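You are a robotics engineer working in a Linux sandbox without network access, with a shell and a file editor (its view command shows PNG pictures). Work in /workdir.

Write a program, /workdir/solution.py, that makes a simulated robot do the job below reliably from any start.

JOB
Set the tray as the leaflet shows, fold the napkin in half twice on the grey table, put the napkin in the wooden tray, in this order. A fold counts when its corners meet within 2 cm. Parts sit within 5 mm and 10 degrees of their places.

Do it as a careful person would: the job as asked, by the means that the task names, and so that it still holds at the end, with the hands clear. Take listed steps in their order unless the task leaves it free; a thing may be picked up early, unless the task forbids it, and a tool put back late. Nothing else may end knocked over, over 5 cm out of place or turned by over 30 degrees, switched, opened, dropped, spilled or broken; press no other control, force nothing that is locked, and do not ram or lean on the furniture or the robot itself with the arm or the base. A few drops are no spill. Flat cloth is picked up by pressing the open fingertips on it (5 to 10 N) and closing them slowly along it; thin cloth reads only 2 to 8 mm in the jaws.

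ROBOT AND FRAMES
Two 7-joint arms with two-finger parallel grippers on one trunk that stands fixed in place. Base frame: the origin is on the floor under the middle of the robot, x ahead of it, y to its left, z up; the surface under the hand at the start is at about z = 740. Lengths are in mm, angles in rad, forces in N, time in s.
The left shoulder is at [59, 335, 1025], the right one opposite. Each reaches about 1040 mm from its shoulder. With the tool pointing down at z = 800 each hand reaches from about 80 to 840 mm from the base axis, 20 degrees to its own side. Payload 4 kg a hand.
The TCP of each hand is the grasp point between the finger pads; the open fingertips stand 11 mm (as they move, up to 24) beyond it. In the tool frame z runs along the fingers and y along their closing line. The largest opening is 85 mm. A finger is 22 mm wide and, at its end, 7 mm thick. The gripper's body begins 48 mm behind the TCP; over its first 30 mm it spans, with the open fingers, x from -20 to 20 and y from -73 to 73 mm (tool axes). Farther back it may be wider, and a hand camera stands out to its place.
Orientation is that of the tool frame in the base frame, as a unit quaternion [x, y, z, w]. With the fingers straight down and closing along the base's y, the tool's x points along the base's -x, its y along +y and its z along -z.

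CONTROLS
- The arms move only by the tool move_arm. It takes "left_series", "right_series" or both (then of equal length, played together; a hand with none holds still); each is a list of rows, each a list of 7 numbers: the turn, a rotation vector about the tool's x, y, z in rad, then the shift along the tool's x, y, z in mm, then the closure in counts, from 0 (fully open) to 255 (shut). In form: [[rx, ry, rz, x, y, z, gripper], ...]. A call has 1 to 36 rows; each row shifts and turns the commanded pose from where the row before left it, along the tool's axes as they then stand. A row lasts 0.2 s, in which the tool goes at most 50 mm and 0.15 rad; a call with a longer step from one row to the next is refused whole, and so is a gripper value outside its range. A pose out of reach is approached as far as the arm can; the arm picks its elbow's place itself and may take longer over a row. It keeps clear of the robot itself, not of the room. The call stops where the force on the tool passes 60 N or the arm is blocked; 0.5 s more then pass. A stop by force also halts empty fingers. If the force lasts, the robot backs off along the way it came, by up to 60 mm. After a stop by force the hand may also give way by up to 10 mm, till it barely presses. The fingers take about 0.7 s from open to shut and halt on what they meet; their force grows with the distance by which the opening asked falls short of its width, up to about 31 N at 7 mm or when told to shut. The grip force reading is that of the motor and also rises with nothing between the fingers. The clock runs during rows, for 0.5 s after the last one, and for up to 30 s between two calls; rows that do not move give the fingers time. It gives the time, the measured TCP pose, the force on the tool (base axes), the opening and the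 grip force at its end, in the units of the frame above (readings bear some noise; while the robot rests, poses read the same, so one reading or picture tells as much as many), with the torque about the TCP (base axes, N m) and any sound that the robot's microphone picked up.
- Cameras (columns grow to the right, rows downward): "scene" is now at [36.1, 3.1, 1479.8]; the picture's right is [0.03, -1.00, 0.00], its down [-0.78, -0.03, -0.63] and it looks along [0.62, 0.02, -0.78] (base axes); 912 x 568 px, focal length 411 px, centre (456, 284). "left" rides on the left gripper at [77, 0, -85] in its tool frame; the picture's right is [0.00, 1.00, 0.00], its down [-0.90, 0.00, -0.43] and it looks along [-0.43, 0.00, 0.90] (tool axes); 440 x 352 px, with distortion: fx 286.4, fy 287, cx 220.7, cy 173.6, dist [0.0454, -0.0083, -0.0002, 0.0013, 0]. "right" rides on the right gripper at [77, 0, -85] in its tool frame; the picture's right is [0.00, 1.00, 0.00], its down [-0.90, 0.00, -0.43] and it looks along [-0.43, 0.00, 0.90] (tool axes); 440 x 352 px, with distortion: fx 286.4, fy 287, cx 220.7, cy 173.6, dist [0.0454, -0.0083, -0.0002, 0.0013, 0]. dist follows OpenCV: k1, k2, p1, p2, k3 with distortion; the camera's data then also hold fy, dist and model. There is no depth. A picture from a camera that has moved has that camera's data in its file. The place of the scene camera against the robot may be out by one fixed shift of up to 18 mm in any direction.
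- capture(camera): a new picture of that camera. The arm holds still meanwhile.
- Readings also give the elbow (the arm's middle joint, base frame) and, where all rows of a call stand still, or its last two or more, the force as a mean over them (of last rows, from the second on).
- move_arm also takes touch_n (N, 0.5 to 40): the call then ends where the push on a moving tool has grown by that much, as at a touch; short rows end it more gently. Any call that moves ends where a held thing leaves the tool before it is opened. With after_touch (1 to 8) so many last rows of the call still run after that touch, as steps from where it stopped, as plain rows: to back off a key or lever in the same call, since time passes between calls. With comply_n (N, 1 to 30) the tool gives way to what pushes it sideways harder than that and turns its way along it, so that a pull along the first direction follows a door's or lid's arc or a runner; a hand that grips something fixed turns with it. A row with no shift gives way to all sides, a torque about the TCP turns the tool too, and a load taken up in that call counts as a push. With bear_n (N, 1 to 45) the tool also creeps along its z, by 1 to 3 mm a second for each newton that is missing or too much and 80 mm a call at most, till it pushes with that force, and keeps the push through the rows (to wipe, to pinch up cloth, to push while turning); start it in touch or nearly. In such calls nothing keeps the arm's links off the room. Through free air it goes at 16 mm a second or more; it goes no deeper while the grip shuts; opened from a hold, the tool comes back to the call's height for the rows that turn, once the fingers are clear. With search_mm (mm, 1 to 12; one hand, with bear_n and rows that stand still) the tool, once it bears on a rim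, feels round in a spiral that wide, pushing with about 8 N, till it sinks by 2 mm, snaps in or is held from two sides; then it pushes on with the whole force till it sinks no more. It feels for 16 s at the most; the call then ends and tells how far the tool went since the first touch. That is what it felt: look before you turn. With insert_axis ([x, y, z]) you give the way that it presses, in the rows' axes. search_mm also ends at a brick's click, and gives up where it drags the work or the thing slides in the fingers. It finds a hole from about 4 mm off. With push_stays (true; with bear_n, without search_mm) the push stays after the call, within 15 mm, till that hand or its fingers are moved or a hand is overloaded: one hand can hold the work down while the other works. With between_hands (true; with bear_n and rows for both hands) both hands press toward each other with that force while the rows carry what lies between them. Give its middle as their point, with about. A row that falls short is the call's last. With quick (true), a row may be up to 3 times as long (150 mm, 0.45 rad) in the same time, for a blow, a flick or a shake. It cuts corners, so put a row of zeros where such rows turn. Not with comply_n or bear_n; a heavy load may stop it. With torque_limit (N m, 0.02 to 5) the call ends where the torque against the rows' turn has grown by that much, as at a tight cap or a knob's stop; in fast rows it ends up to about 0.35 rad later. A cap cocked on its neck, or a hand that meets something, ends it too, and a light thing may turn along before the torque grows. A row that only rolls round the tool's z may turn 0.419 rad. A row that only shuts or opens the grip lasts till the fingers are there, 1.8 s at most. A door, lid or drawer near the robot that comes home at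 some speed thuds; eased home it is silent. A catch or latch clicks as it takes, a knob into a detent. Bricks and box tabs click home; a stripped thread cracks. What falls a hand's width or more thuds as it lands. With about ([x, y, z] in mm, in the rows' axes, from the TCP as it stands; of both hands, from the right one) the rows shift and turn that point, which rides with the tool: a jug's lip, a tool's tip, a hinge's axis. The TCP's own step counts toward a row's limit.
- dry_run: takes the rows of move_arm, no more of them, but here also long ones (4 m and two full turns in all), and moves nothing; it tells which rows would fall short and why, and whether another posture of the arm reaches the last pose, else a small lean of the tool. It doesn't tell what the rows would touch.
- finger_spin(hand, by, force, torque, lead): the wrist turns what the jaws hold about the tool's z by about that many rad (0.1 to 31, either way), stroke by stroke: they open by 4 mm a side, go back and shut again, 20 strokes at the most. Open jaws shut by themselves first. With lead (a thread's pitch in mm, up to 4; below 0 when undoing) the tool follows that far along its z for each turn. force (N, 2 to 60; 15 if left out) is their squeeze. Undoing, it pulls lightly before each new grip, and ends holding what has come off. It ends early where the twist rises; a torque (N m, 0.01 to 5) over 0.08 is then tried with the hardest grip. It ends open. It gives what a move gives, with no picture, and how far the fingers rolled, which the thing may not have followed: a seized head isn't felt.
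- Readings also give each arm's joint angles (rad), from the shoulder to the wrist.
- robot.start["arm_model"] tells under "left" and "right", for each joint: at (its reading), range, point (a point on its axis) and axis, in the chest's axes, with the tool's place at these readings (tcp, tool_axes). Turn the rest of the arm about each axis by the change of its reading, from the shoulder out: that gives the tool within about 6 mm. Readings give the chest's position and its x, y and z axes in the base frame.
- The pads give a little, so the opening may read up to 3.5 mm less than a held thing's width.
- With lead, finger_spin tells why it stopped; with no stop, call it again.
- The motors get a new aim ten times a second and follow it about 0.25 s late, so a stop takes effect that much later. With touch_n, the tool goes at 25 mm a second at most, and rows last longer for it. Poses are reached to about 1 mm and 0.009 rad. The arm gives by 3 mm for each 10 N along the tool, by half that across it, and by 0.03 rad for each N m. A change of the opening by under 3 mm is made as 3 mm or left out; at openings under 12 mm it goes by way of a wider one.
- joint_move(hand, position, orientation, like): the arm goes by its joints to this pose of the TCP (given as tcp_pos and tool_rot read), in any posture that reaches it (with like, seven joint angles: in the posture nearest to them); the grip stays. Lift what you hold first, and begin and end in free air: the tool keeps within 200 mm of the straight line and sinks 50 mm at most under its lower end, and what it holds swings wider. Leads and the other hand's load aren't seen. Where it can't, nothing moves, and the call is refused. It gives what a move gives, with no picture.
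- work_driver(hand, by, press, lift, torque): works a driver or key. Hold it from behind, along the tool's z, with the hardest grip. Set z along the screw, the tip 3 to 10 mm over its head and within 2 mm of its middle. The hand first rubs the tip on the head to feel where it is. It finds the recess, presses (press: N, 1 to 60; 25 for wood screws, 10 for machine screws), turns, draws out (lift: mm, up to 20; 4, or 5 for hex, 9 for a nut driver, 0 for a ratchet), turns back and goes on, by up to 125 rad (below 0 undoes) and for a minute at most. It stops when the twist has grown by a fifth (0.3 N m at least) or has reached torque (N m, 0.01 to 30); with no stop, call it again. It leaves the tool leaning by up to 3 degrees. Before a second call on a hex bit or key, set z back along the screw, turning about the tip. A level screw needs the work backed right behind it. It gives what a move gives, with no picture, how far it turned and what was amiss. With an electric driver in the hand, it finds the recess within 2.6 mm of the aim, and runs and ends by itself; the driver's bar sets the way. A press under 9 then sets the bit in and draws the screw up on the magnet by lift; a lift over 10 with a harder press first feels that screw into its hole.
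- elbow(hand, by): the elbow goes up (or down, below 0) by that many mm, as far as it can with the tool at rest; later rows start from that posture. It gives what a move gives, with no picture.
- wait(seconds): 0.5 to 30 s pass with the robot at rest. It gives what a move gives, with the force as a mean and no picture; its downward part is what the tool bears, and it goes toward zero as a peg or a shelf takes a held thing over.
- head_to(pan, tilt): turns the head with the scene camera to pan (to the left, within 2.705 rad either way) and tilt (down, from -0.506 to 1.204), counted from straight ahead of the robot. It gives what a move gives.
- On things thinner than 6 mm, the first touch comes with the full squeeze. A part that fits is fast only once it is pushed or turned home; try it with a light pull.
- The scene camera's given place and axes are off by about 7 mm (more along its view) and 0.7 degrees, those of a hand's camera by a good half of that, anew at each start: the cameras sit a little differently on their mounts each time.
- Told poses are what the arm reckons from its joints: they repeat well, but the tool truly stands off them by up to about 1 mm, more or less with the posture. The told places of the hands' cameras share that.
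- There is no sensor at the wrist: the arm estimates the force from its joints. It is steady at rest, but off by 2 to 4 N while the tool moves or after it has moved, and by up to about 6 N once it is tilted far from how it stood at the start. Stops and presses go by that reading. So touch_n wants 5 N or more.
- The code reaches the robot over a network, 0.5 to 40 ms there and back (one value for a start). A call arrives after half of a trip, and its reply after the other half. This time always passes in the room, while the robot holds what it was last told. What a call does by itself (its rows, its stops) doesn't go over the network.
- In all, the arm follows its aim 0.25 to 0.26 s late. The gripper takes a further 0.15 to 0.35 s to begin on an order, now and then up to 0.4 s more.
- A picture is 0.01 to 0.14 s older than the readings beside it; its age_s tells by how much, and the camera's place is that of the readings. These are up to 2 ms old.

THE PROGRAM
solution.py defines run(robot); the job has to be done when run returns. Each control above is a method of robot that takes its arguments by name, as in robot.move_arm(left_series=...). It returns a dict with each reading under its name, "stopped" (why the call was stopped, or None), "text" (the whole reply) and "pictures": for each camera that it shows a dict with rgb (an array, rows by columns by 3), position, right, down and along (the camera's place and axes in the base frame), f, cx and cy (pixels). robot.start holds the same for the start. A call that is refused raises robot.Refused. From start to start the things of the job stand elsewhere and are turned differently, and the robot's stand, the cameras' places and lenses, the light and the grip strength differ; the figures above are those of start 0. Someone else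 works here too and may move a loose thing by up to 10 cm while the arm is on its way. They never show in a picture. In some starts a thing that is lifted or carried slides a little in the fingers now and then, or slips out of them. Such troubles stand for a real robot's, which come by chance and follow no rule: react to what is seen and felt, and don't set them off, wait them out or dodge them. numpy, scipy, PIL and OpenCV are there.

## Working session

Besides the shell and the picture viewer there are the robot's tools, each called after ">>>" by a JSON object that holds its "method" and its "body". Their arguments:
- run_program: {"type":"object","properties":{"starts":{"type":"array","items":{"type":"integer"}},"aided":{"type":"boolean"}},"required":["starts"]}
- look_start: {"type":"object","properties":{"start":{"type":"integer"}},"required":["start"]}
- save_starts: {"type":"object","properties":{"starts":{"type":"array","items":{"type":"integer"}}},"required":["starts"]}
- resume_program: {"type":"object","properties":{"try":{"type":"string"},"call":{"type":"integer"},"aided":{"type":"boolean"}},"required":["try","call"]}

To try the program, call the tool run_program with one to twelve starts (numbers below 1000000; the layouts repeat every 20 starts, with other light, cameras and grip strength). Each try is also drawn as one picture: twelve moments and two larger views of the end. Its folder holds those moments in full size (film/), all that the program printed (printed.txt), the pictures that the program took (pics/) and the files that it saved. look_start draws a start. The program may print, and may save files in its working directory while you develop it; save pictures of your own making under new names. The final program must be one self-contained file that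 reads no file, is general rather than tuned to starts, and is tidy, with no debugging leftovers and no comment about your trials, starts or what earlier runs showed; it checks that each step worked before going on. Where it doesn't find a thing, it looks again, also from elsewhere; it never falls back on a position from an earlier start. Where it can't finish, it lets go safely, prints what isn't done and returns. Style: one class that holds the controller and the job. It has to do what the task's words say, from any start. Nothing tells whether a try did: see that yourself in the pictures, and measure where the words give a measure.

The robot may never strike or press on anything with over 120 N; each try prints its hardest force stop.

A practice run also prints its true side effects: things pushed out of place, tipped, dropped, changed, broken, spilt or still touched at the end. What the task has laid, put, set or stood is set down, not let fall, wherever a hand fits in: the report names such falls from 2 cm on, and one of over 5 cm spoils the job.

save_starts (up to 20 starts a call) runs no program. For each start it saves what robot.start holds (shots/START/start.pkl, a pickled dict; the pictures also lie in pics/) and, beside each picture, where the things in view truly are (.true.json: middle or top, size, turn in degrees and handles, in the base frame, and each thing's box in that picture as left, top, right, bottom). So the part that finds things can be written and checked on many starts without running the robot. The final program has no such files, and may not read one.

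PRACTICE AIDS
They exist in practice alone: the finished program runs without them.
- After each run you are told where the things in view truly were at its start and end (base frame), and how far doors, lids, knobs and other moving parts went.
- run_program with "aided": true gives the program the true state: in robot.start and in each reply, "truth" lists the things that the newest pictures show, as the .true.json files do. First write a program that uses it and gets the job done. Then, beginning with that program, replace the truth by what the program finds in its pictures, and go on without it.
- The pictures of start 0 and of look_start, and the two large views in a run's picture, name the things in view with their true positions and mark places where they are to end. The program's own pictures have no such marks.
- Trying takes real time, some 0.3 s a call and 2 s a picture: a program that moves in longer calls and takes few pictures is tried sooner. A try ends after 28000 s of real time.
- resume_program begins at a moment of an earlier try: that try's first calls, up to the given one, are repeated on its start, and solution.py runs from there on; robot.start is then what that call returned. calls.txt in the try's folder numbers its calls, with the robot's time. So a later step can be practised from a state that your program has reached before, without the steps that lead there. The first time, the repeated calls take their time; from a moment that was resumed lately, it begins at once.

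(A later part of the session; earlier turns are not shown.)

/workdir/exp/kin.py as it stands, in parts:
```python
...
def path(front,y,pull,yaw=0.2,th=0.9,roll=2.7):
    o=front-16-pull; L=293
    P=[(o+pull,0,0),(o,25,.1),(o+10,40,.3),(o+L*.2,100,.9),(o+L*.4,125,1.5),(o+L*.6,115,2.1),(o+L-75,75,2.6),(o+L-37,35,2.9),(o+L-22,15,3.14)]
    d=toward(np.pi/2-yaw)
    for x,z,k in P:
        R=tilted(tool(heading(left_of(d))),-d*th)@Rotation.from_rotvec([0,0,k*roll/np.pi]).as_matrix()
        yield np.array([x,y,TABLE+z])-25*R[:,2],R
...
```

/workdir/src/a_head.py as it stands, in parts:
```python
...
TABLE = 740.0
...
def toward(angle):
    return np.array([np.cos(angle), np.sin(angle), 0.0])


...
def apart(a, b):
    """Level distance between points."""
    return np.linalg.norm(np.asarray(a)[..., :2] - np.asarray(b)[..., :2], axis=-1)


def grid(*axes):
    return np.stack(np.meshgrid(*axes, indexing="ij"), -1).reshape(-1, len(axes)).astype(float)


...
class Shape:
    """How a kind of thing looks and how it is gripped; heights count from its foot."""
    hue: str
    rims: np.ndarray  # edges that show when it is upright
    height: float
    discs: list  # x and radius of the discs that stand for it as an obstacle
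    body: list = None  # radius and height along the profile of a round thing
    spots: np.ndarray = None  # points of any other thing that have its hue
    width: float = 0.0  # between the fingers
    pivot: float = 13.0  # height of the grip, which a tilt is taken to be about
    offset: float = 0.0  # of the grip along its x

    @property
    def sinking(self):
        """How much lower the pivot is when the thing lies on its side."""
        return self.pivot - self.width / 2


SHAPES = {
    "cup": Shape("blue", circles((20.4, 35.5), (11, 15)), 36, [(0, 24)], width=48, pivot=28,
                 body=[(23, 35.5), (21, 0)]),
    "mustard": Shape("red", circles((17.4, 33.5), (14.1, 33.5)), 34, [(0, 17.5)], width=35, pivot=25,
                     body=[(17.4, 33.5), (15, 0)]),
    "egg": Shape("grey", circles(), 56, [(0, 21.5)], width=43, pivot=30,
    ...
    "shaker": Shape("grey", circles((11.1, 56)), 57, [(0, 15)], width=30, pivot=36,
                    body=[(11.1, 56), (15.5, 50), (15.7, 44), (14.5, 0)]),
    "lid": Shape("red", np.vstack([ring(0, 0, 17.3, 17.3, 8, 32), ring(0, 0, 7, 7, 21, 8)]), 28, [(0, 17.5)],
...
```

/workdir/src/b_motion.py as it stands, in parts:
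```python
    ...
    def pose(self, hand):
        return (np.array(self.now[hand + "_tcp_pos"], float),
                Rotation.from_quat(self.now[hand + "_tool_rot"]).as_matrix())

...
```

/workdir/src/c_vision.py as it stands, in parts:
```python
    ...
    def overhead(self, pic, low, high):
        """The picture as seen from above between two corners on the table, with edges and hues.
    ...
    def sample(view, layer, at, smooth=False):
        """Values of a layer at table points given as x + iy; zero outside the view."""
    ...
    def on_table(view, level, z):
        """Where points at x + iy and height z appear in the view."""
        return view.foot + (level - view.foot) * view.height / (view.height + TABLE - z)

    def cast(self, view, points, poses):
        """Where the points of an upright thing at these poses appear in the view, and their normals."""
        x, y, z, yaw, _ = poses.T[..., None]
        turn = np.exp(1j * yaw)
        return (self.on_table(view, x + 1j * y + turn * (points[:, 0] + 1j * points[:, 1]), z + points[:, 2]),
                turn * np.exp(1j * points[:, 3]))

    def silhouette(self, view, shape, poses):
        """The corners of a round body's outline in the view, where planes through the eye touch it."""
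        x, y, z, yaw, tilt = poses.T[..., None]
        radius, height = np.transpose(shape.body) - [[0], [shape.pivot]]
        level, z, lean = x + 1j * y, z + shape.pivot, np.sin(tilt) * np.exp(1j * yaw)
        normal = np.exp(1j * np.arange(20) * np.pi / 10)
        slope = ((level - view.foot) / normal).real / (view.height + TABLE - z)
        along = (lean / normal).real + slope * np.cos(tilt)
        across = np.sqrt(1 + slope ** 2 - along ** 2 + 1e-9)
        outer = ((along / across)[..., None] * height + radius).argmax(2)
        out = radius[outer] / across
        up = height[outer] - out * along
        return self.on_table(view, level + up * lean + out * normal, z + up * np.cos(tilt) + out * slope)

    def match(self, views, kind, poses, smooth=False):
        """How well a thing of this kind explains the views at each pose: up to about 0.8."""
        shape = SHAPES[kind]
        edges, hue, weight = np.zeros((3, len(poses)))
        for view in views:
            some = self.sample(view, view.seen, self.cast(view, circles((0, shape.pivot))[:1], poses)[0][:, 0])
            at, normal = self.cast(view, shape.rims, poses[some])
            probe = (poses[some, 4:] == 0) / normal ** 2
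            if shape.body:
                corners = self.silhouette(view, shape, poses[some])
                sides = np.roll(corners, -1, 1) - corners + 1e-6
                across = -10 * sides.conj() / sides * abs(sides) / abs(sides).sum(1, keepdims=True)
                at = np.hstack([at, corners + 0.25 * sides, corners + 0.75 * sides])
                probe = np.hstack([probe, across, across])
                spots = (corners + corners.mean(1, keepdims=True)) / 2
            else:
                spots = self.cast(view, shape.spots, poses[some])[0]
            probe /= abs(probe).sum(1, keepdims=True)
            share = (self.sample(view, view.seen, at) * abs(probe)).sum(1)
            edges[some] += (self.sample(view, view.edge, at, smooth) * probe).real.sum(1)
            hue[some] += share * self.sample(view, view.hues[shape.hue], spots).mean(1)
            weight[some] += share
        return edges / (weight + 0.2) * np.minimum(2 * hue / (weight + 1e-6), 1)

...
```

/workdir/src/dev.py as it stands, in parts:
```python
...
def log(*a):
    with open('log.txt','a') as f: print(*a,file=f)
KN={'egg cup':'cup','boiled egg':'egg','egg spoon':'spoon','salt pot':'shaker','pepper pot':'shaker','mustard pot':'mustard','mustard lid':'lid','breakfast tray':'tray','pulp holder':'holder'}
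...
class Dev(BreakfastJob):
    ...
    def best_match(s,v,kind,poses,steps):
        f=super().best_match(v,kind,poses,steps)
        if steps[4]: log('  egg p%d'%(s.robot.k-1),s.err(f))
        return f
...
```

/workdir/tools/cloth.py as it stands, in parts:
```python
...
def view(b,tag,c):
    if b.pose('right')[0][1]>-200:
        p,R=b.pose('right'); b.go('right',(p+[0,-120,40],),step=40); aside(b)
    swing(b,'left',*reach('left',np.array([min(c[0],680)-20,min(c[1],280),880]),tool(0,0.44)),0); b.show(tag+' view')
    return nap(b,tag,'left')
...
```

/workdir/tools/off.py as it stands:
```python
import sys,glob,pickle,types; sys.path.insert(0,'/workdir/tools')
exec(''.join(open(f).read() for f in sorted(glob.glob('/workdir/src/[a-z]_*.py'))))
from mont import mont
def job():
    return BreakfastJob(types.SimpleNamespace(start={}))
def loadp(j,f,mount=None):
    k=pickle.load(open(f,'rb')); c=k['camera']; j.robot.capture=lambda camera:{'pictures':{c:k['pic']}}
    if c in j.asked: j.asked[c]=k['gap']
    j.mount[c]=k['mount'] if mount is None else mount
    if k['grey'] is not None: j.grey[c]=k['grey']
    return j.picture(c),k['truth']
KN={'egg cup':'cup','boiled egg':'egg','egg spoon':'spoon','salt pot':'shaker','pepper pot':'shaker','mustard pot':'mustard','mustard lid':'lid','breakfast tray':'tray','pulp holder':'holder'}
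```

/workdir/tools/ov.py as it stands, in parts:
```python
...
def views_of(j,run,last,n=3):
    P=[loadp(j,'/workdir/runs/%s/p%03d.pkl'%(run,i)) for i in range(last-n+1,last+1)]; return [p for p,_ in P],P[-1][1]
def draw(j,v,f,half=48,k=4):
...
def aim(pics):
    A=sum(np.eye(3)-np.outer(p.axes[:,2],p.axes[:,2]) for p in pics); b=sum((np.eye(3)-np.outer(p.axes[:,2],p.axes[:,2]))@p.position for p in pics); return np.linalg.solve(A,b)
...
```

View /workdir/view/a.png

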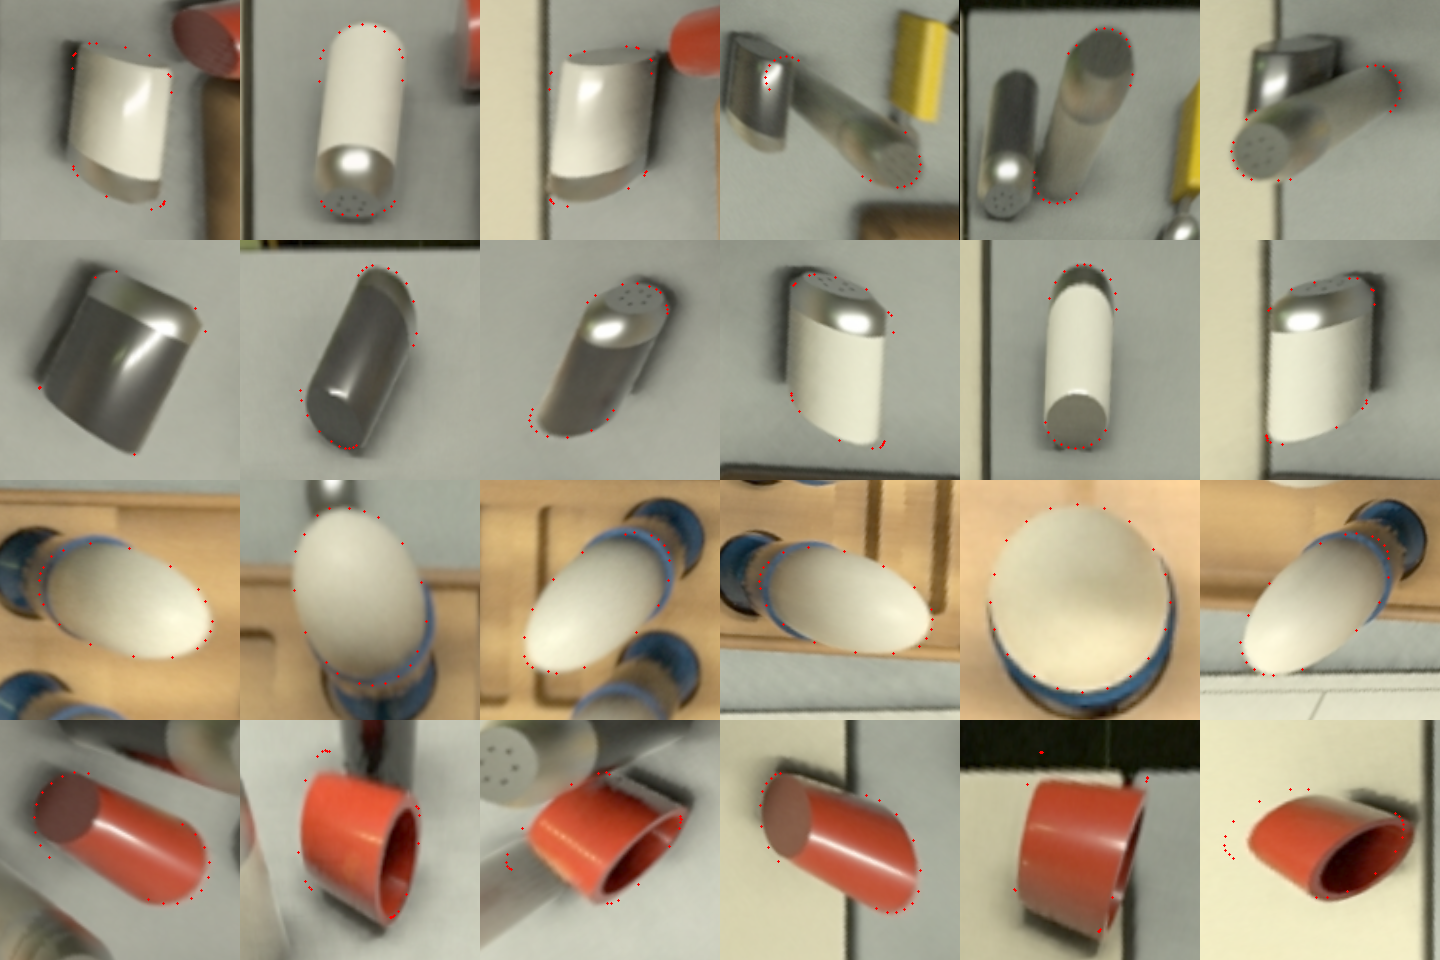

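```bash
cd /workdir; grep -hoE "(fallen|egg) p[0-9]+ .*T[-0-9]+/[0-9]+ y[-0-9]+" runs/049_start213/log.txt | grep fallen; cat > tools/prof.py <<'E'
exec(open('/workdir/tools/ov.py').read().split("if __name__")[0])
from scipy.optimize import minimize
def inst(run,last,kind,yaw=None,tilt=None):
    j=job(); pics,tr=views_of(j,'049_start%d'%run,last); piv=aim(pics); t=min([t for t in tr if KN.get(t['name'])==kind and (t['tilt']>40 or kind=='egg')],key=lambda t:apart(t['centre'],piv))
    c=np.array(t['centre']); S=SHAPES[kind]; tilt=np.radians(t['tilt']); yaw=np.radians(yaw); a=np.sin(tilt)*toward(yaw)+np.cos(tilt)*Z
    return Record(j=j,V=[j.overhead(p,piv-150,piv+150) for p in pics],pose=np.r_[c+(S.pivot-S.height/2)*a-S.pivot*Z,yaw,tilt],t=t,name=(run,last))
def fit(kind,I,make,p0,steps,rounds=5):
    p=np.array(p0,float)
    def sc(p): SHAPES[kind].body=make(p); return np.mean([i.j.match(i.V,kind,i.pose[None],True)[0] for i in I])
    for r in range(rounds):
        sc(p)
        for i in I:
            f=i.j.best_match(i.V,kind,i.pose[None],steps); i.pose=np.r_[f.at,f.yaw,f.tilt]; i.s=f.score
        for _ in range(2):
          for k in range(len(p)):
            c=[p+d*np.eye(len(p))[k] for d in(-.6,-.3,-.1,0,.1,.3,.6)]; p=c[np.argmax([sc(x) for x in c])]
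    print(kind,p.round(1),round(sc(p),3))
    for i in I:
        S=SHAPES[kind]; q=i.pose.copy(); q[:3]-=2*(S.pivot-S.height/2)*toward(q[3]); q[3]+=np.pi
        f=i.j.best_match(i.V,kind,q+grid(*[np.arange(-6,7,1.5)]*2,[0],np.arange(-.2,.21,.1),[0]),steps)
        print(i.name,round(i.s,2),'rev',round(f.score,2),i.pose[2].round(1),np.degrees(i.pose[3:]).round())
if __name__=='__main__':
    I=[inst(207,47,'shaker',-4),inst(213,27,'shaker',-9),inst(207,38,'shaker',152),inst(202,61,'shaker',177),inst(202,69,'shaker',179)]
    fit('shaker',I,lambda p:[(p[0],p[5]),(p[1],53.5),(p[2],49),(p[3],44),(p[4],0)],[10.5,13.5,15,15.3,13.8,57],(1,1,0,.02,0))
    I=[inst(207,24,'mustard',63),inst(202,24,'mustard',66)]
    fit('mustard',I,lambda p:[(p[0],p[3]),(p[1],15),(p[2],0)],[17.5,16,12.5,34],(1,1,0,.02,0))
E
python3 tools/prof.py
```

```text
fallen p24 pepper s0.54 e(-3.3,2.4) T90/90 y163
fallen p27 pepper s0.63 e(-0.2,1.0) T90/90 y-9
fallen p40 pepper s0.73 e(-1.5,0.2) T90/90 y-123
fallen p43 pepper s0.68 e(-1.7,-0.1) T90/90 y-123
fallen p86 boiled egg s0.63 e(0.6,-1.3) T0/49 y0
fallen p102 boiled egg s0.61 e(0.8,0.0) T0/43 y0
shaker [10.5 13.6 15.2  9.3 13.7 57.5] 0.655
(207, 47) 0.67 rev 0.62 719.0 [-6. 90.]
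(213, 27) 0.58 rev 0.57 719.0 [-8. 90.]
(207, 38) 0.68 rev 0.59 719.0 [155.  90.]
(202, 61) 0.64 rev 0.51 719.0 [178.  90.]
(202, 69) 0.71 rev 0.51 727.0 [180.  90.]
mustard [16.3 12.6 13.  34.6] 0.737
(207, 24) 0.75 rev 0.5 731.7 [62. 85.]
(202, 24) 0.72 rev 0.42 731.7 [68. 85.]
```

```bash
cd /workdir; python3 - <<'E'
p='src/c_vision.py'; s=open(p).read()
def rep(a,b):
    global s
    assert s.count(a)==1,(s.count(a),a)
    s=s.replace(a,b)
a=s.index("    def silhouette("); b=s.index("    def match(")
s=s[:a]+'''    def silhouette(self, view, shape, poses, seam=False):
        """Points round the outline of a round body in the view, or along the near side of its seam.

        Each is the body's farthest point in a direction given as level part and rise.
        """
        x, y, z, yaw, tilt = poses.T[..., None]
        radius, height = np.transpose(shape.seam if seam else shape.body) - [[0], [shape.pivot]]
        middle, z, lean = x + 1j * y, z + shape.pivot, np.sin(tilt) * np.exp(1j * yaw)
        eye_level, eye_rise = view.foot - middle, view.height + TABLE - z
        level = np.exp(1j * np.arange(20) * np.pi / 10)
        rise = -(eye_level / level).real / eye_rise
        if seam:
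            share = np.hypot(1, rise) / np.hypot(abs(eye_level), eye_rise)
            level, rise = level + share * eye_level, rise + share * eye_rise
        along = (lean * level.conj()).real + rise * np.cos(tilt)
        across = np.sqrt(abs(level) ** 2 + rise ** 2 - along ** 2 + 1e-9)
        outer = ((along / across)[..., None] * height + radius).argmax(2)
        out = radius[outer] / across
        up = height[outer] - out * along
        return self.on_table(view, middle + up * lean + out * level, z + up * np.cos(tilt) + out * rise)

    @staticmethod
    def probes(corners, weight):
        """Points on the sides of polygons, and the factors that make an edge along them count positive."""
        sides = np.roll(corners, -1, 1) - corners + 1e-6
        factors = -sides.conj() / sides * abs(sides) / abs(sides).sum(1, keepdims=True) * weight / 2
        return [(corners + share * sides, factors) for share in (0.25, 0.75)]

'''+s[b:]
a=s.index("            at, normal = self.cast(view, shape.rims, poses[some])"); b=s.index("            hue[some] +=")
s=s[:a]+'''            at, normal = self.cast(view, shape.rims, poses[some])
            upright = poses[some, 4:] == 0
            probes = [(at, upright / normal ** 2)]
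            if shape.body:
                corners = self.silhouette(view, shape, poses[some])
                probes += self.probes(corners, 20)
                spots = (corners + corners.mean(1, keepdims=True)) / 2
            else:
                spots = self.cast(view, shape.spots, poses[some])[0]
            if shape.seam and not upright.all():
                probes += self.probes(self.silhouette(view, shape, poses[some], seam=True), 5)
            at, factors = map(np.hstack, zip(*probes))
            factors /= abs(factors).sum(1, keepdims=True)
            share = (self.sample(view, view.seen, at) * abs(factors)).sum(1)
            edges[some] += (self.sample(view, view.edge, at, smooth) * factors).real.sum(1)
'''+s[b:]
open(p,'w').write(s)
p='src/a_head.py'; s=open(p).read()
rep("    spots: np","    seam: list = None  # those of a line round it that tells its ends apart\n    spots: np")
rep("body=[(11.1, 56), (15.5, 50), (15.7, 44), (14.5, 0)])","body=[(10.5, 57), (13.6, 53.5), (15.2, 49), (15.2, 44), (13.7, 0)], seam=[(15, 44.5)])")
rep("body=[(17.4, 33.5), (15, 0)]","body=[(17, 34), (13, 0)]")
open(p,'w').write(s)
E
cat > /tmp/a.py <<'E'
exec(open('/workdir/tools/prof.py').read().split("if __name__")[0])
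I=[inst(207,47,'shaker',-4),inst(213,27,'shaker',-9),inst(207,38,'shaker',152),inst(202,61,'shaker',177),inst(202,69,'shaker',179),inst(213,43,'shaker',-123),inst(207,44,'shaker',-4),inst(213,24,'shaker',-9),inst(207,35,'shaker',152)]
def make(p): SHAPES['shaker'].seam=[(15,p[3])]; return [(p[0],p[5]),(p[1],53.5),(p[2],49),(p[4],0)]
fit('shaker',I,make,[10.5,13.6,15.2,44.5,13.7,57],(1,1,0,.02,0),3)
E
python3 /tmp/a.py
```

```text
Traceback (most recent call last):
  File "/tmp/a.py", line 1, in <module>
    exec(open('/workdir/tools/prof.py').read().split("if __name__")[0])
    ~~~~^^^^^^^^^^^^^^^^^^^^^^^^^^^^^^^^^^^^^^^^^^^^^^^^^^^^^^^^^^^^^^^
  File "<string>", line 1
    exec(open('/workdir/tools/ov.py').read().split("
                                                   ^
SyntaxError: unterminated string literal (detected at line 1)
```

```bash
cd /workdir; sed -i '1s/.*/import sys; sys.path.insert(0,"\/workdir\/tools"); from ov import */' tools/prof.py; sed -i '1s/.*/import sys; sys.path.insert(0,"\/workdir\/tools"); from prof import */' /tmp/a.py; python3 /tmp/a.py
```

```text
shaker [10.8 14.5 15.1 44.3 13.4 57.6] 0.693
(207, 47) 0.67 rev 0.44 719.0 [-7. 90.]
(213, 27) 0.55 rev 0.46 719.0 [-7. 90.]
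(207, 38) 0.7 rev 0.43 719.0 [155.  90.]
(202, 61) 0.61 rev 0.5 719.0 [177.  90.]
(202, 69) 0.75 rev 0.39 727.0 [180.  90.]
(213, 43) 0.72 rev 0.45 727.0 [-124.   90.]
(207, 44) 0.84 rev 0.55 719.0 [-6. 90.]
(213, 24) 0.59 rev 0.43 719.0 [-8. 90.]
(207, 35) 0.81 rev 0.53 719.0 [153.  90.]
```

```bash
cd /workdir; sed -i 's/body=\[(10.5, 57), (13.6, 53.5), (15.2, 49), (15.2, 44), (13.7, 0)\], seam=\[(15, 44.5)\]/body=[(10.8, 57.3), (14.3, 53.5), (15.2, 47), (13.4, 0)], seam=[(15, 44.3)]/' src/a_head.py
cat > tools/eg.py <<'E'
import sys,re; sys.path.insert(0,"/workdir/tools"); from ov import *
def cases(pat):
    out=[]
    for d in sorted(glob.glob('/workdir/runs/'+pat)):
        for m in re.finditer(r'  egg p(\d+) boiled egg s[\d.]+ e\([^)]*\)(?: T(-?\d+)/(\d+) y(-?\d+))?',open(d+'/log.txt').read()):
            j=job(); pics,tr=views_of(j,d.split('/')[-1],int(m[1])); piv=aim(pics); t=min([t for t in tr if t['name']=='boiled egg'],key=lambda t:apart(t['centre'],piv))
            pose=np.r_[t['centre'][:2],t['centre'][2]-28,np.radians(float(m[4] or 0)+180*(float(m[2] or 0)<0)),np.radians(t['tilt'])]
            out.append(Record(j=j,V=[j.overhead(p,piv-150,piv+150) for p in pics],pose=pose,t=t,name=d[-3:]+':'+m[1],pics=pics))
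    return out
def egg(p,n=12):
    R,h0,top,e,bot=p; a=np.linspace(-1.25,1.45,n); 
    return np.c_[R*np.cos(a)*np.where(a>0,1-e/10*np.sin(a)**2,1),h0+np.sin(a)*np.where(a>0,top-h0,h0-bot)].tolist()
def est(i,V=None):
    V=V or i.V; s=np.arange(-4,5,2); f=i.j.best_match(V,'egg',np.r_[i.pose[:3],0,0]+grid(s,s,[-2,0,2],np.arange(0,6.28,np.pi/8),np.arange(max(0.05,i.pose[4]-.4),i.pose[4]+.4,0.1)),(1,1,1,.15,.04)); return f
def report(I):
    F=[est(i) for i in I]; print(' '.join('%d/%d'%(round(np.degrees(abs(f.tilt))),i.t['tilt']) for f,i in zip(F,I)),'| rms %.1f'%np.sqrt(np.mean([(np.degrees(abs(f.tilt))-i.t['tilt'])**2 for f,i in zip(F,I) if i.t['tilt']<20])),'s %.3f'%np.mean([f.score for f in F]),'z %.1f'%np.mean([f.at[2]+28-i.t['centre'][2] for f,i in zip(F,I) if i.t['tilt']<20])); return F
if __name__=='__main__':
    I=cases('049*'); report(I); p=np.array([21.5,26,56,0.5,0])
    def sc(p): SHAPES['egg'].body=egg(p); return np.mean([i.j.match(i.V,'egg',i.pose[None],True)[0] for i in I])
    for r in range(4):
        sc(p)
        for i in I:
            q=i.pose.copy(); q[4]=np.radians(i.t['tilt']); f=i.j.best_match(i.V,'egg',q[None],(.7,.7,.7*(i.t['tilt']>20),.15,0)); i.pose=np.r_[f.at,f.yaw,f.tilt]
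        for _ in range(2):
          for k in range(len(p)):
            c=[p+d*np.eye(len(p))[k] for d in(-1,-.3,-.1,0,.1,.3,1)]; p=c[np.argmax([sc(x) for x in c])]
        print(p.round(2),sc(p).round(3))
    report(I); print(np.round(egg(p),1).tolist())
E
time python3 tools/eg.py
```

```text
57/53 1/3 65/65 6/1 72/84 9/13 3/3 28/32 7/5 7/2 1/9 6/3 5/3 31/26 12/12 4/4 66/65 2/1 51/49 11/13 2/3 51/43 9/10 3/11 11/9 8/3 | rms 3.8 s 0.738 z 0.1
[21.7 25.9 55.9  0.4 -0.2] 0.747
[21.7 25.9 55.7  0.4 -0.2] 0.751
[21.7 25.9 55.7  0.4 -0.4] 0.752
[21.7 25.9 55.7  0.4 -0.4] 0.753
51/53 3/3 65/65 3/1 87/84 12/13 3/3 39/32 5/5 2/2 7/9 5/3 3/3 29/26 10/12 3/4 66/65 1/1 49/49 14/13 2/3 50/43 9/10 6/11 14/9 1/3 | rms 2.1 s 0.764 z 0.1
[[6.8, 0.9], [11.6, 3.7], [15.7, 7.8], [18.9, 13.0], [20.9, 18.9], [21.7, 25.3], [21.1, 32.5], [19.2, 39.3], [16.1, 45.4], [12.1, 50.3], [7.5, 53.7], [2.5, 55.5]]
real	0m57.119s
user	0m56.017s
sys	0m1.290s
```

```bash
cd /workdir; ls; wc -l src/*; cat src/a_head.py; cat src/b_motion.py
```

```text
__pycache__
bak
exp
pics
runs
shots
solution.py
src
start0
tools
view
   190 src/a_head.py
   112 src/b_motion.py
   179 src/c_vision.py
   427 src/d_tray.py
   124 src/dev.py
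   337 src/e_napkin.py
  1259 src/final.txt
    30 src/z_tail.py
  2658 total
"""Set the breakfast tray, fold the napkin in half twice and lay it in the tray.

Lengths are in mm, angles in rad, forces in N; places are in the robot's base frame.
"""
from dataclasses import dataclass
from operator import itemgetter
from types import SimpleNamespace as Record

import cv2
import numpy as np
from scipy.ndimage import map_coordinates
from scipy.optimize import least_squares
from scipy.spatial.transform import Rotation

X, Y, Z = np.eye(3)
TABLE = 740.0

# The robot.
HANDS = ("left", "right")
SHOULDER = {"left": np.array([59, 335, 1025.0]), "right": np.array([59, -335, 1025.0])}
UPPER_ARM, FOREARM, HAND = 420.8, 314.3, 309.0
NEAREST, FARTHEST = 265.0, 712.0  # usable distances from shoulder to wrist
CAMERA_AT, CAMERA_AXIS = np.array([77, 0, -85.0]), np.array([-0.43, 0, 0.903])
OPEN = 85.0


def unit(v):
    return np.asarray(v, float) / np.linalg.norm(v)


def flat(v):
    return np.array([v[0], v[1], 0.0])


def left_of(v):
    return np.array([-v[1], v[0], 0.0])


def heading(v):
    return np.arctan2(v[1], v[0])


def toward(angle):
    return np.array([np.cos(angle), np.sin(angle), 0.0])


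def wrap(angle):
    return (angle + np.pi) % (2 * np.pi) - np.pi


def apart(a, b):
    """Level distance between points."""
    return np.linalg.norm(np.asarray(a)[..., :2] - np.asarray(b)[..., :2], axis=-1)


def grid(*axes):
    return np.stack(np.meshgrid(*axes, indexing="ij"), -1).reshape(-1, len(axes)).astype(float)


def tool(yaw, lean=0.0, side=0.0):
    """Tool axes: fingers down, camera toward yaw, leaning away from the camera and sideways."""
    c, s = np.cos(yaw), np.sin(yaw)
    return np.array([[c, s, 0], [s, -c, 0], [0, 0, -1]]) @ Rotation.from_rotvec([side, lean, 0]).as_matrix()


def tool_angles(axes):
    """Yaw, lean and side of these tool axes."""
    up = axes.T @ -Z
    axis = np.cross(up, Z)
    tilt = axis * np.arctan2(np.linalg.norm(axis), up[2]) / max(np.linalg.norm(axis), 1e-9)
    upright = axes @ Rotation.from_rotvec(-tilt).as_matrix()
    return np.array([heading(upright[:, 0]), tilt[1], tilt[0]])


def tilted(axes, lean):
    """The axes with the wrist leant along a level vector, by its length."""
    return Rotation.from_rotvec(np.cross(Z, flat(lean))).as_matrix() @ axes


def pointing(direction, lean):
    """Tool axes with the fingers leaning out toward a direction, one of them above the other."""
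    return tilted(tool(direction + np.pi / 2), -lean * toward(direction))


def fingertip(opening):
    """How far the fingertips stand beyond the TCP."""
    return np.sqrt(56.8 ** 2 - (37 - (OPEN - opening) / 2) ** 2) - 32


def ring(x, y, rx, ry, height, count=20):
    """Points of an ellipse, each as x, y, height and the angle of its outward normal."""
    a = np.arange(count) * 2 * np.pi / count
    normal = np.arctan2(rx * np.sin(a), ry * np.cos(a))
    return np.c_[x + rx * np.cos(a), y + ry * np.sin(a), np.full(count, height), normal]


def circles(*sizes):
    return np.vstack([np.zeros((0, 4))] + [ring(0, 0, r, r, height) for r, height in sizes])


def box(x, y, length, width, height, step=7, corner=3):
    """Points of a rectangle without its rounded corners, in the form that ring gives."""
    def spread(size):
        return np.linspace(corner - size / 2, size / 2 - corner, max(2, round(size / step)))
    points = []
    for s in (-1, 1):
        points += [(x + t, y + s * width / 2, height, s * np.pi / 2) for t in spread(length)]
        points += [(x + s * length / 2, y + t, height, (1 - s) * np.pi / 2) for t in spread(width)]
    return np.array(points)


# The tray, in its own frame: x toward the insert, y toward the row of pots.
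POT_PLACES = {"mustard pot": (150, 78.5), "pepper pot": (100, 78.5), "salt pot": (50, 78.5)}
CUP_PLACES = ((62, 2.3), (62, -71.8))
SPOON_PLACES = ((118, -32.8), (158, -32.8))
COMPARTMENT, INSERT_EDGE = (-80, 0), 21
TRAY_FLOOR, RECESS_FLOOR, INSERT_TOP, TRAY_RIM = 8.0, 12.0, 16.0, 22.0
LID_SEAT, EGG_SEAT, HOLDER_SEAT = 27.0, 16.0, 4.0  # heights above the foot of what bears them
RECESSES = np.vstack([ring(*at, 18, 18, INSERT_TOP, 24) for at in POT_PLACES.values()]
                     + [ring(*at, 24.5, 24.5, INSERT_TOP, 24) for at in CUP_PLACES]
                     + [box(*at, 27, 114, INSERT_TOP, corner=9) for at in SPOON_PLACES])


@dataclass
class Shape:
    """How a kind of thing looks and how it is gripped; heights count from its foot."""
    hue: str
    rims: np.ndarray  # edges that show when it is upright
    height: float
    discs: list  # x and radius of the discs that stand for it as an obstacle
    body: list = None  # radius and height along the profile of a round thing
    seam: list = None  # those of a line round it that tells its ends apart
    spots: np.ndarray = None  # points of any other thing that have its hue
    width: float = 0.0  # between the fingers
    pivot: float = 13.0  # height of the grip, which a tilt is taken to be about
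    offset: float = 0.0  # of the grip along its x

    @property
    def sinking(self):
        """How much lower the pivot is when the thing lies on its side."""
        return self.pivot - self.width / 2


SHAPES = {
    "cup": Shape("blue", circles((20.4, 35.5), (11, 15)), 36, [(0, 24)], width=48, pivot=28,
                 body=[(23, 35.5), (21, 0)]),
    "mustard": Shape("red", circles((17.4, 33.5), (14.1, 33.5)), 34, [(0, 17.5)], width=35, pivot=25,
                     body=[(17, 34), (13, 0)]),
    "egg": Shape("grey", circles(), 56, [(0, 21.5)], width=43, pivot=30,
                 body=[(7, 54.5), (12.5, 50), (17, 44), (20, 36), (21.5, 26), (20.3, 17), (17, 10), (12, 4)]),
    "shaker": Shape("grey", circles((11.1, 56)), 57, [(0, 15)], width=30, pivot=36,
                    body=[(10.8, 57.3), (14.3, 53.5), (15.2, 47), (13.4, 0)], seam=[(15, 44.3)]),
    "lid": Shape("red", np.vstack([ring(0, 0, 17.3, 17.3, 8, 32), ring(0, 0, 7, 7, 21, 8)]), 28, [(0, 17.5)],
                 width=14, pivot=21, spots=circles((12, 10))),
    "spoon": Shape("yellow", np.vstack([ring(37, 0, 15.5, 11, 6), box(-20.5, 0, 64, 12, 14)]), 16,
                   [(-45, 8), (-30, 8), (-15, 8), (3, 8), (37, 14)], width=12, offset=-8,
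                   spots=box(-20.5, 0, 54, 4, 16)),
    "holder": Shape("grey", box(0, 0, 132, 60, 18, corner=10), 18, [(x, 33) for x in (-42, -14, 14, 42)],
                    spots=box(0, 0, 120, 50, 18, 30)),
    "tray": Shape("wood", np.vstack([RECESSES[::3], box(0, 0, 380, 230, TRAY_RIM - 3, 20, 20)]), TRAY_RIM, [],
                  spots=box(0, 0, 320, 170, INSERT_TOP, 60, 20)),
}
PART_COUNTS = {"cup": 2, "mustard": 1, "lid": 1, "spoon": 2, "egg": 2, "shaker": 2}
GOOD_MATCH = {"cup": 0.3, "mustard": 0.4, "lid": 0.42, "spoon": 0.4, "egg": 0.35, "shaker": 0.3}
LEAST_TILT = 0.11  # an egg that leans less counts as upright

# The napkin.
NAPKIN = 303.0  # length of a side
PINCH, PRESS = 45.0, 8.0  # opening and force for pinching up a tuck
OVERHANG = 26.0  # how far corners stand over the table's edge to be clamped
CLAMP_DEPTH = 28.0  # how far the fingertips pass them
CLAMP_HEADING, CLAMP_LEAN = np.pi / 2 - 0.2, 0.9


class BreakfastJob:
    """The controller and the job. A step that cannot be finished raises RuntimeError."""

    def __init__(self, robot):
        self.robot = robot
        self.now = robot.start
        self.asked = dict.fromkeys(HANDS, OPEN)  # the opening last asked of each gripper
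        self.mount = {camera: np.zeros(6) for camera in HANDS + ("scene",)}  # camera corrections
        self.grey = {}  # the table's colour in each camera
        self.front = None  # x of the table's front edge
        self.tray = None
        self.holder = None
        self.parts = []
        self.napkin = None
        self.lane = None  # y from which on the table is free for the napkin

    # ------------------------------------------------------------------ motion

    def pose(self, hand):
        return (np.array(self.now[hand + "_tcp_pos"], float),
                Rotation.from_quat(self.now[hand + "_tool_rot"]).as_matrix())

    def opening(self, hand):
        return self.now[hand + "_gripper_width"]

    def waypoints(self, hand, way):
        """States (position, tool angles, opening) from the present one along the way.

        A waypoint is (position, axes, opening, least number of rows); what is None or left
        out stays. The yaw keeps within half a turn of the arm's direction, as the wrist does.
        """
        last = [*self.pose(hand), self.asked[hand]]
        states = []
        for point in [()] + list(way):
            for i, value in enumerate(point[:3]):
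                if value is not None:
                    last[i] = value
            angles, arm = tool_angles(last[1]), heading(last[0] - SHOULDER[hand])
            angles[0] = arm + wrap(angles[0] - arm)
            states.append(np.r_[last[0], angles, last[2]])
        return states

    def move(self, ways, step=25.0, turn=0.12, **options):
        """Moves each hand along its way, in step with the other. Tells why it stopped, if so."""
        states = {hand: self.waypoints(hand, way) for hand, way in ways.items()}
        rows = {hand: [] for hand in ways}
        for i, points in enumerate(zip(*ways.values())):
            changes = np.array([path[i + 1] - path[i] for path in states.values()])
            count = int(np.ceil(max(np.linalg.norm(changes[:, :3], axis=1).max() / step,
                                    np.linalg.norm(changes[:, 3:6], axis=1).max() / turn,
                                    *[point[3] if len(point) > 3 else 1 for point in points])))
            for hand, path in states.items():
                between = np.linspace(path[i], path[i + 1], count + 1)
                for a, b in zip(between, between[1:]):
                    axes = tool(*a[3:6])
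                    spin = Rotation.from_matrix(axes.T @ tool(*b[3:6])).as_rotvec()
                    closure = np.clip(3 * (OPEN - b[6]), 0, 255)
                    rows[hand].append(np.r_[spin, axes.T @ (b[:3] - a[:3]), closure].tolist())
        for hand, path in states.items():
            self.asked[hand] = path[-1][6]
        for i in range(0, len(next(iter(rows.values()))), 36):
            series = {hand + "_series": its[i:i + 36] for hand, its in rows.items()}
            self.now = self.robot.move_arm(**series, **options)
            if self.now["stopped"]:
                return self.now["stopped"]
        return None

    def go(self, hand, *way, **options):
        return self.move({hand: way}, **options)

    def grip(self, hand, opening):
        self.go(hand, (None, None, opening))

    @staticmethod
    def stretch(hand, position, axes):
        return np.linalg.norm(position - HAND * axes[:, 2] - SHOULDER[hand])

    @staticmethod
    def posture(hand, position, axes, most_twist=np.pi):
        """Joint angles near this pose with the elbow straight above the arm's line.

        The wrist bends the other way where the forearm would twist by more than most_twist.
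        """
        wrist = position - HAND * axes[:, 2] - SHOULDER[hand]
        span = np.clip(np.linalg.norm(wrist), NEAREST - 20, UPPER_ARM + FOREARM - 2)
        arm, mirror = heading(wrist), 1 if hand == "right" else -1
        lift = (np.arctan2(np.hypot(*wrist[:2]), wrist[2])
                - np.arccos((UPPER_ARM ** 2 + span ** 2 - FOREARM ** 2) / (2 * UPPER_ARM * span)))
        bend = np.arccos((span ** 2 - UPPER_ARM ** 2 - FOREARM ** 2) / (2 * UPPER_ARM * FOREARM))
        rest = Rotation.from_euler("ZY", [arm, lift + bend]).inv() * Rotation.from_matrix(axes)
        twist, pitch, roll = rest.as_euler("ZYZ")
        if abs(twist) > most_twist:
            twist, pitch, roll = wrap(twist + np.pi), -pitch, roll + np.pi
        return np.array([mirror * arm, lift, 0, bend, -mirror * twist, pitch, mirror * wrap(np.pi - roll)])

    def travel(self, hand, position, axes, most_twist=2.2):
        """Takes a hand to a pose through the free air above everything on the table."""
        safe = TABLE + 155
        here = self.pose(hand)[0]
        if here[2] < safe - 5:
            self.go(hand, (flat(here) + safe * Z,), step=35)
        above = flat(position) + max(position[2], safe) * Z
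        try:
            self.now = self.robot.joint_move(hand=hand, position=above.tolist(),
                                             orientation=Rotation.from_matrix(axes).as_quat().tolist(),
                                             like=self.posture(hand, above, axes, most_twist).tolist())
            stopped = self.now["stopped"]
        except self.robot.Refused:
            stopped = self.go(hand, (above, axes), step=40)
        if not stopped and position[2] < safe:
            stopped = self.go(hand, (position, axes), step=35)
        if stopped:
            raise RuntimeError(f"the {hand} arm was stopped on its way: {stopped}")

    def park(self, hand):
        """Stretches the arm out high at its own side, clear of the other and of the head's view."""
        self.travel(hand, np.array([740, SHOULDER[hand][1], 1140]), tool(0, 0.95))

    def viewpoint(self, hand, target, distance, yaw=0.0, lean=0.3):
        """A pose in reach with the camera aimed at the target; yaw counts from the arm's direction."""
        outward = unit(flat(target - SHOULDER[hand]))
        for extra in sorted(np.arange(-0.8, 0.9, 0.04), key=abs):
            axes = tilted(tool(heading(outward) + yaw, lean), -extra * outward)
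            position = target - axes @ (CAMERA_AXIS * distance + CAMERA_AT)
            if NEAREST + 35 < self.stretch(hand, position, axes) < FARTHEST - 10:
                break
        return position, axes
```

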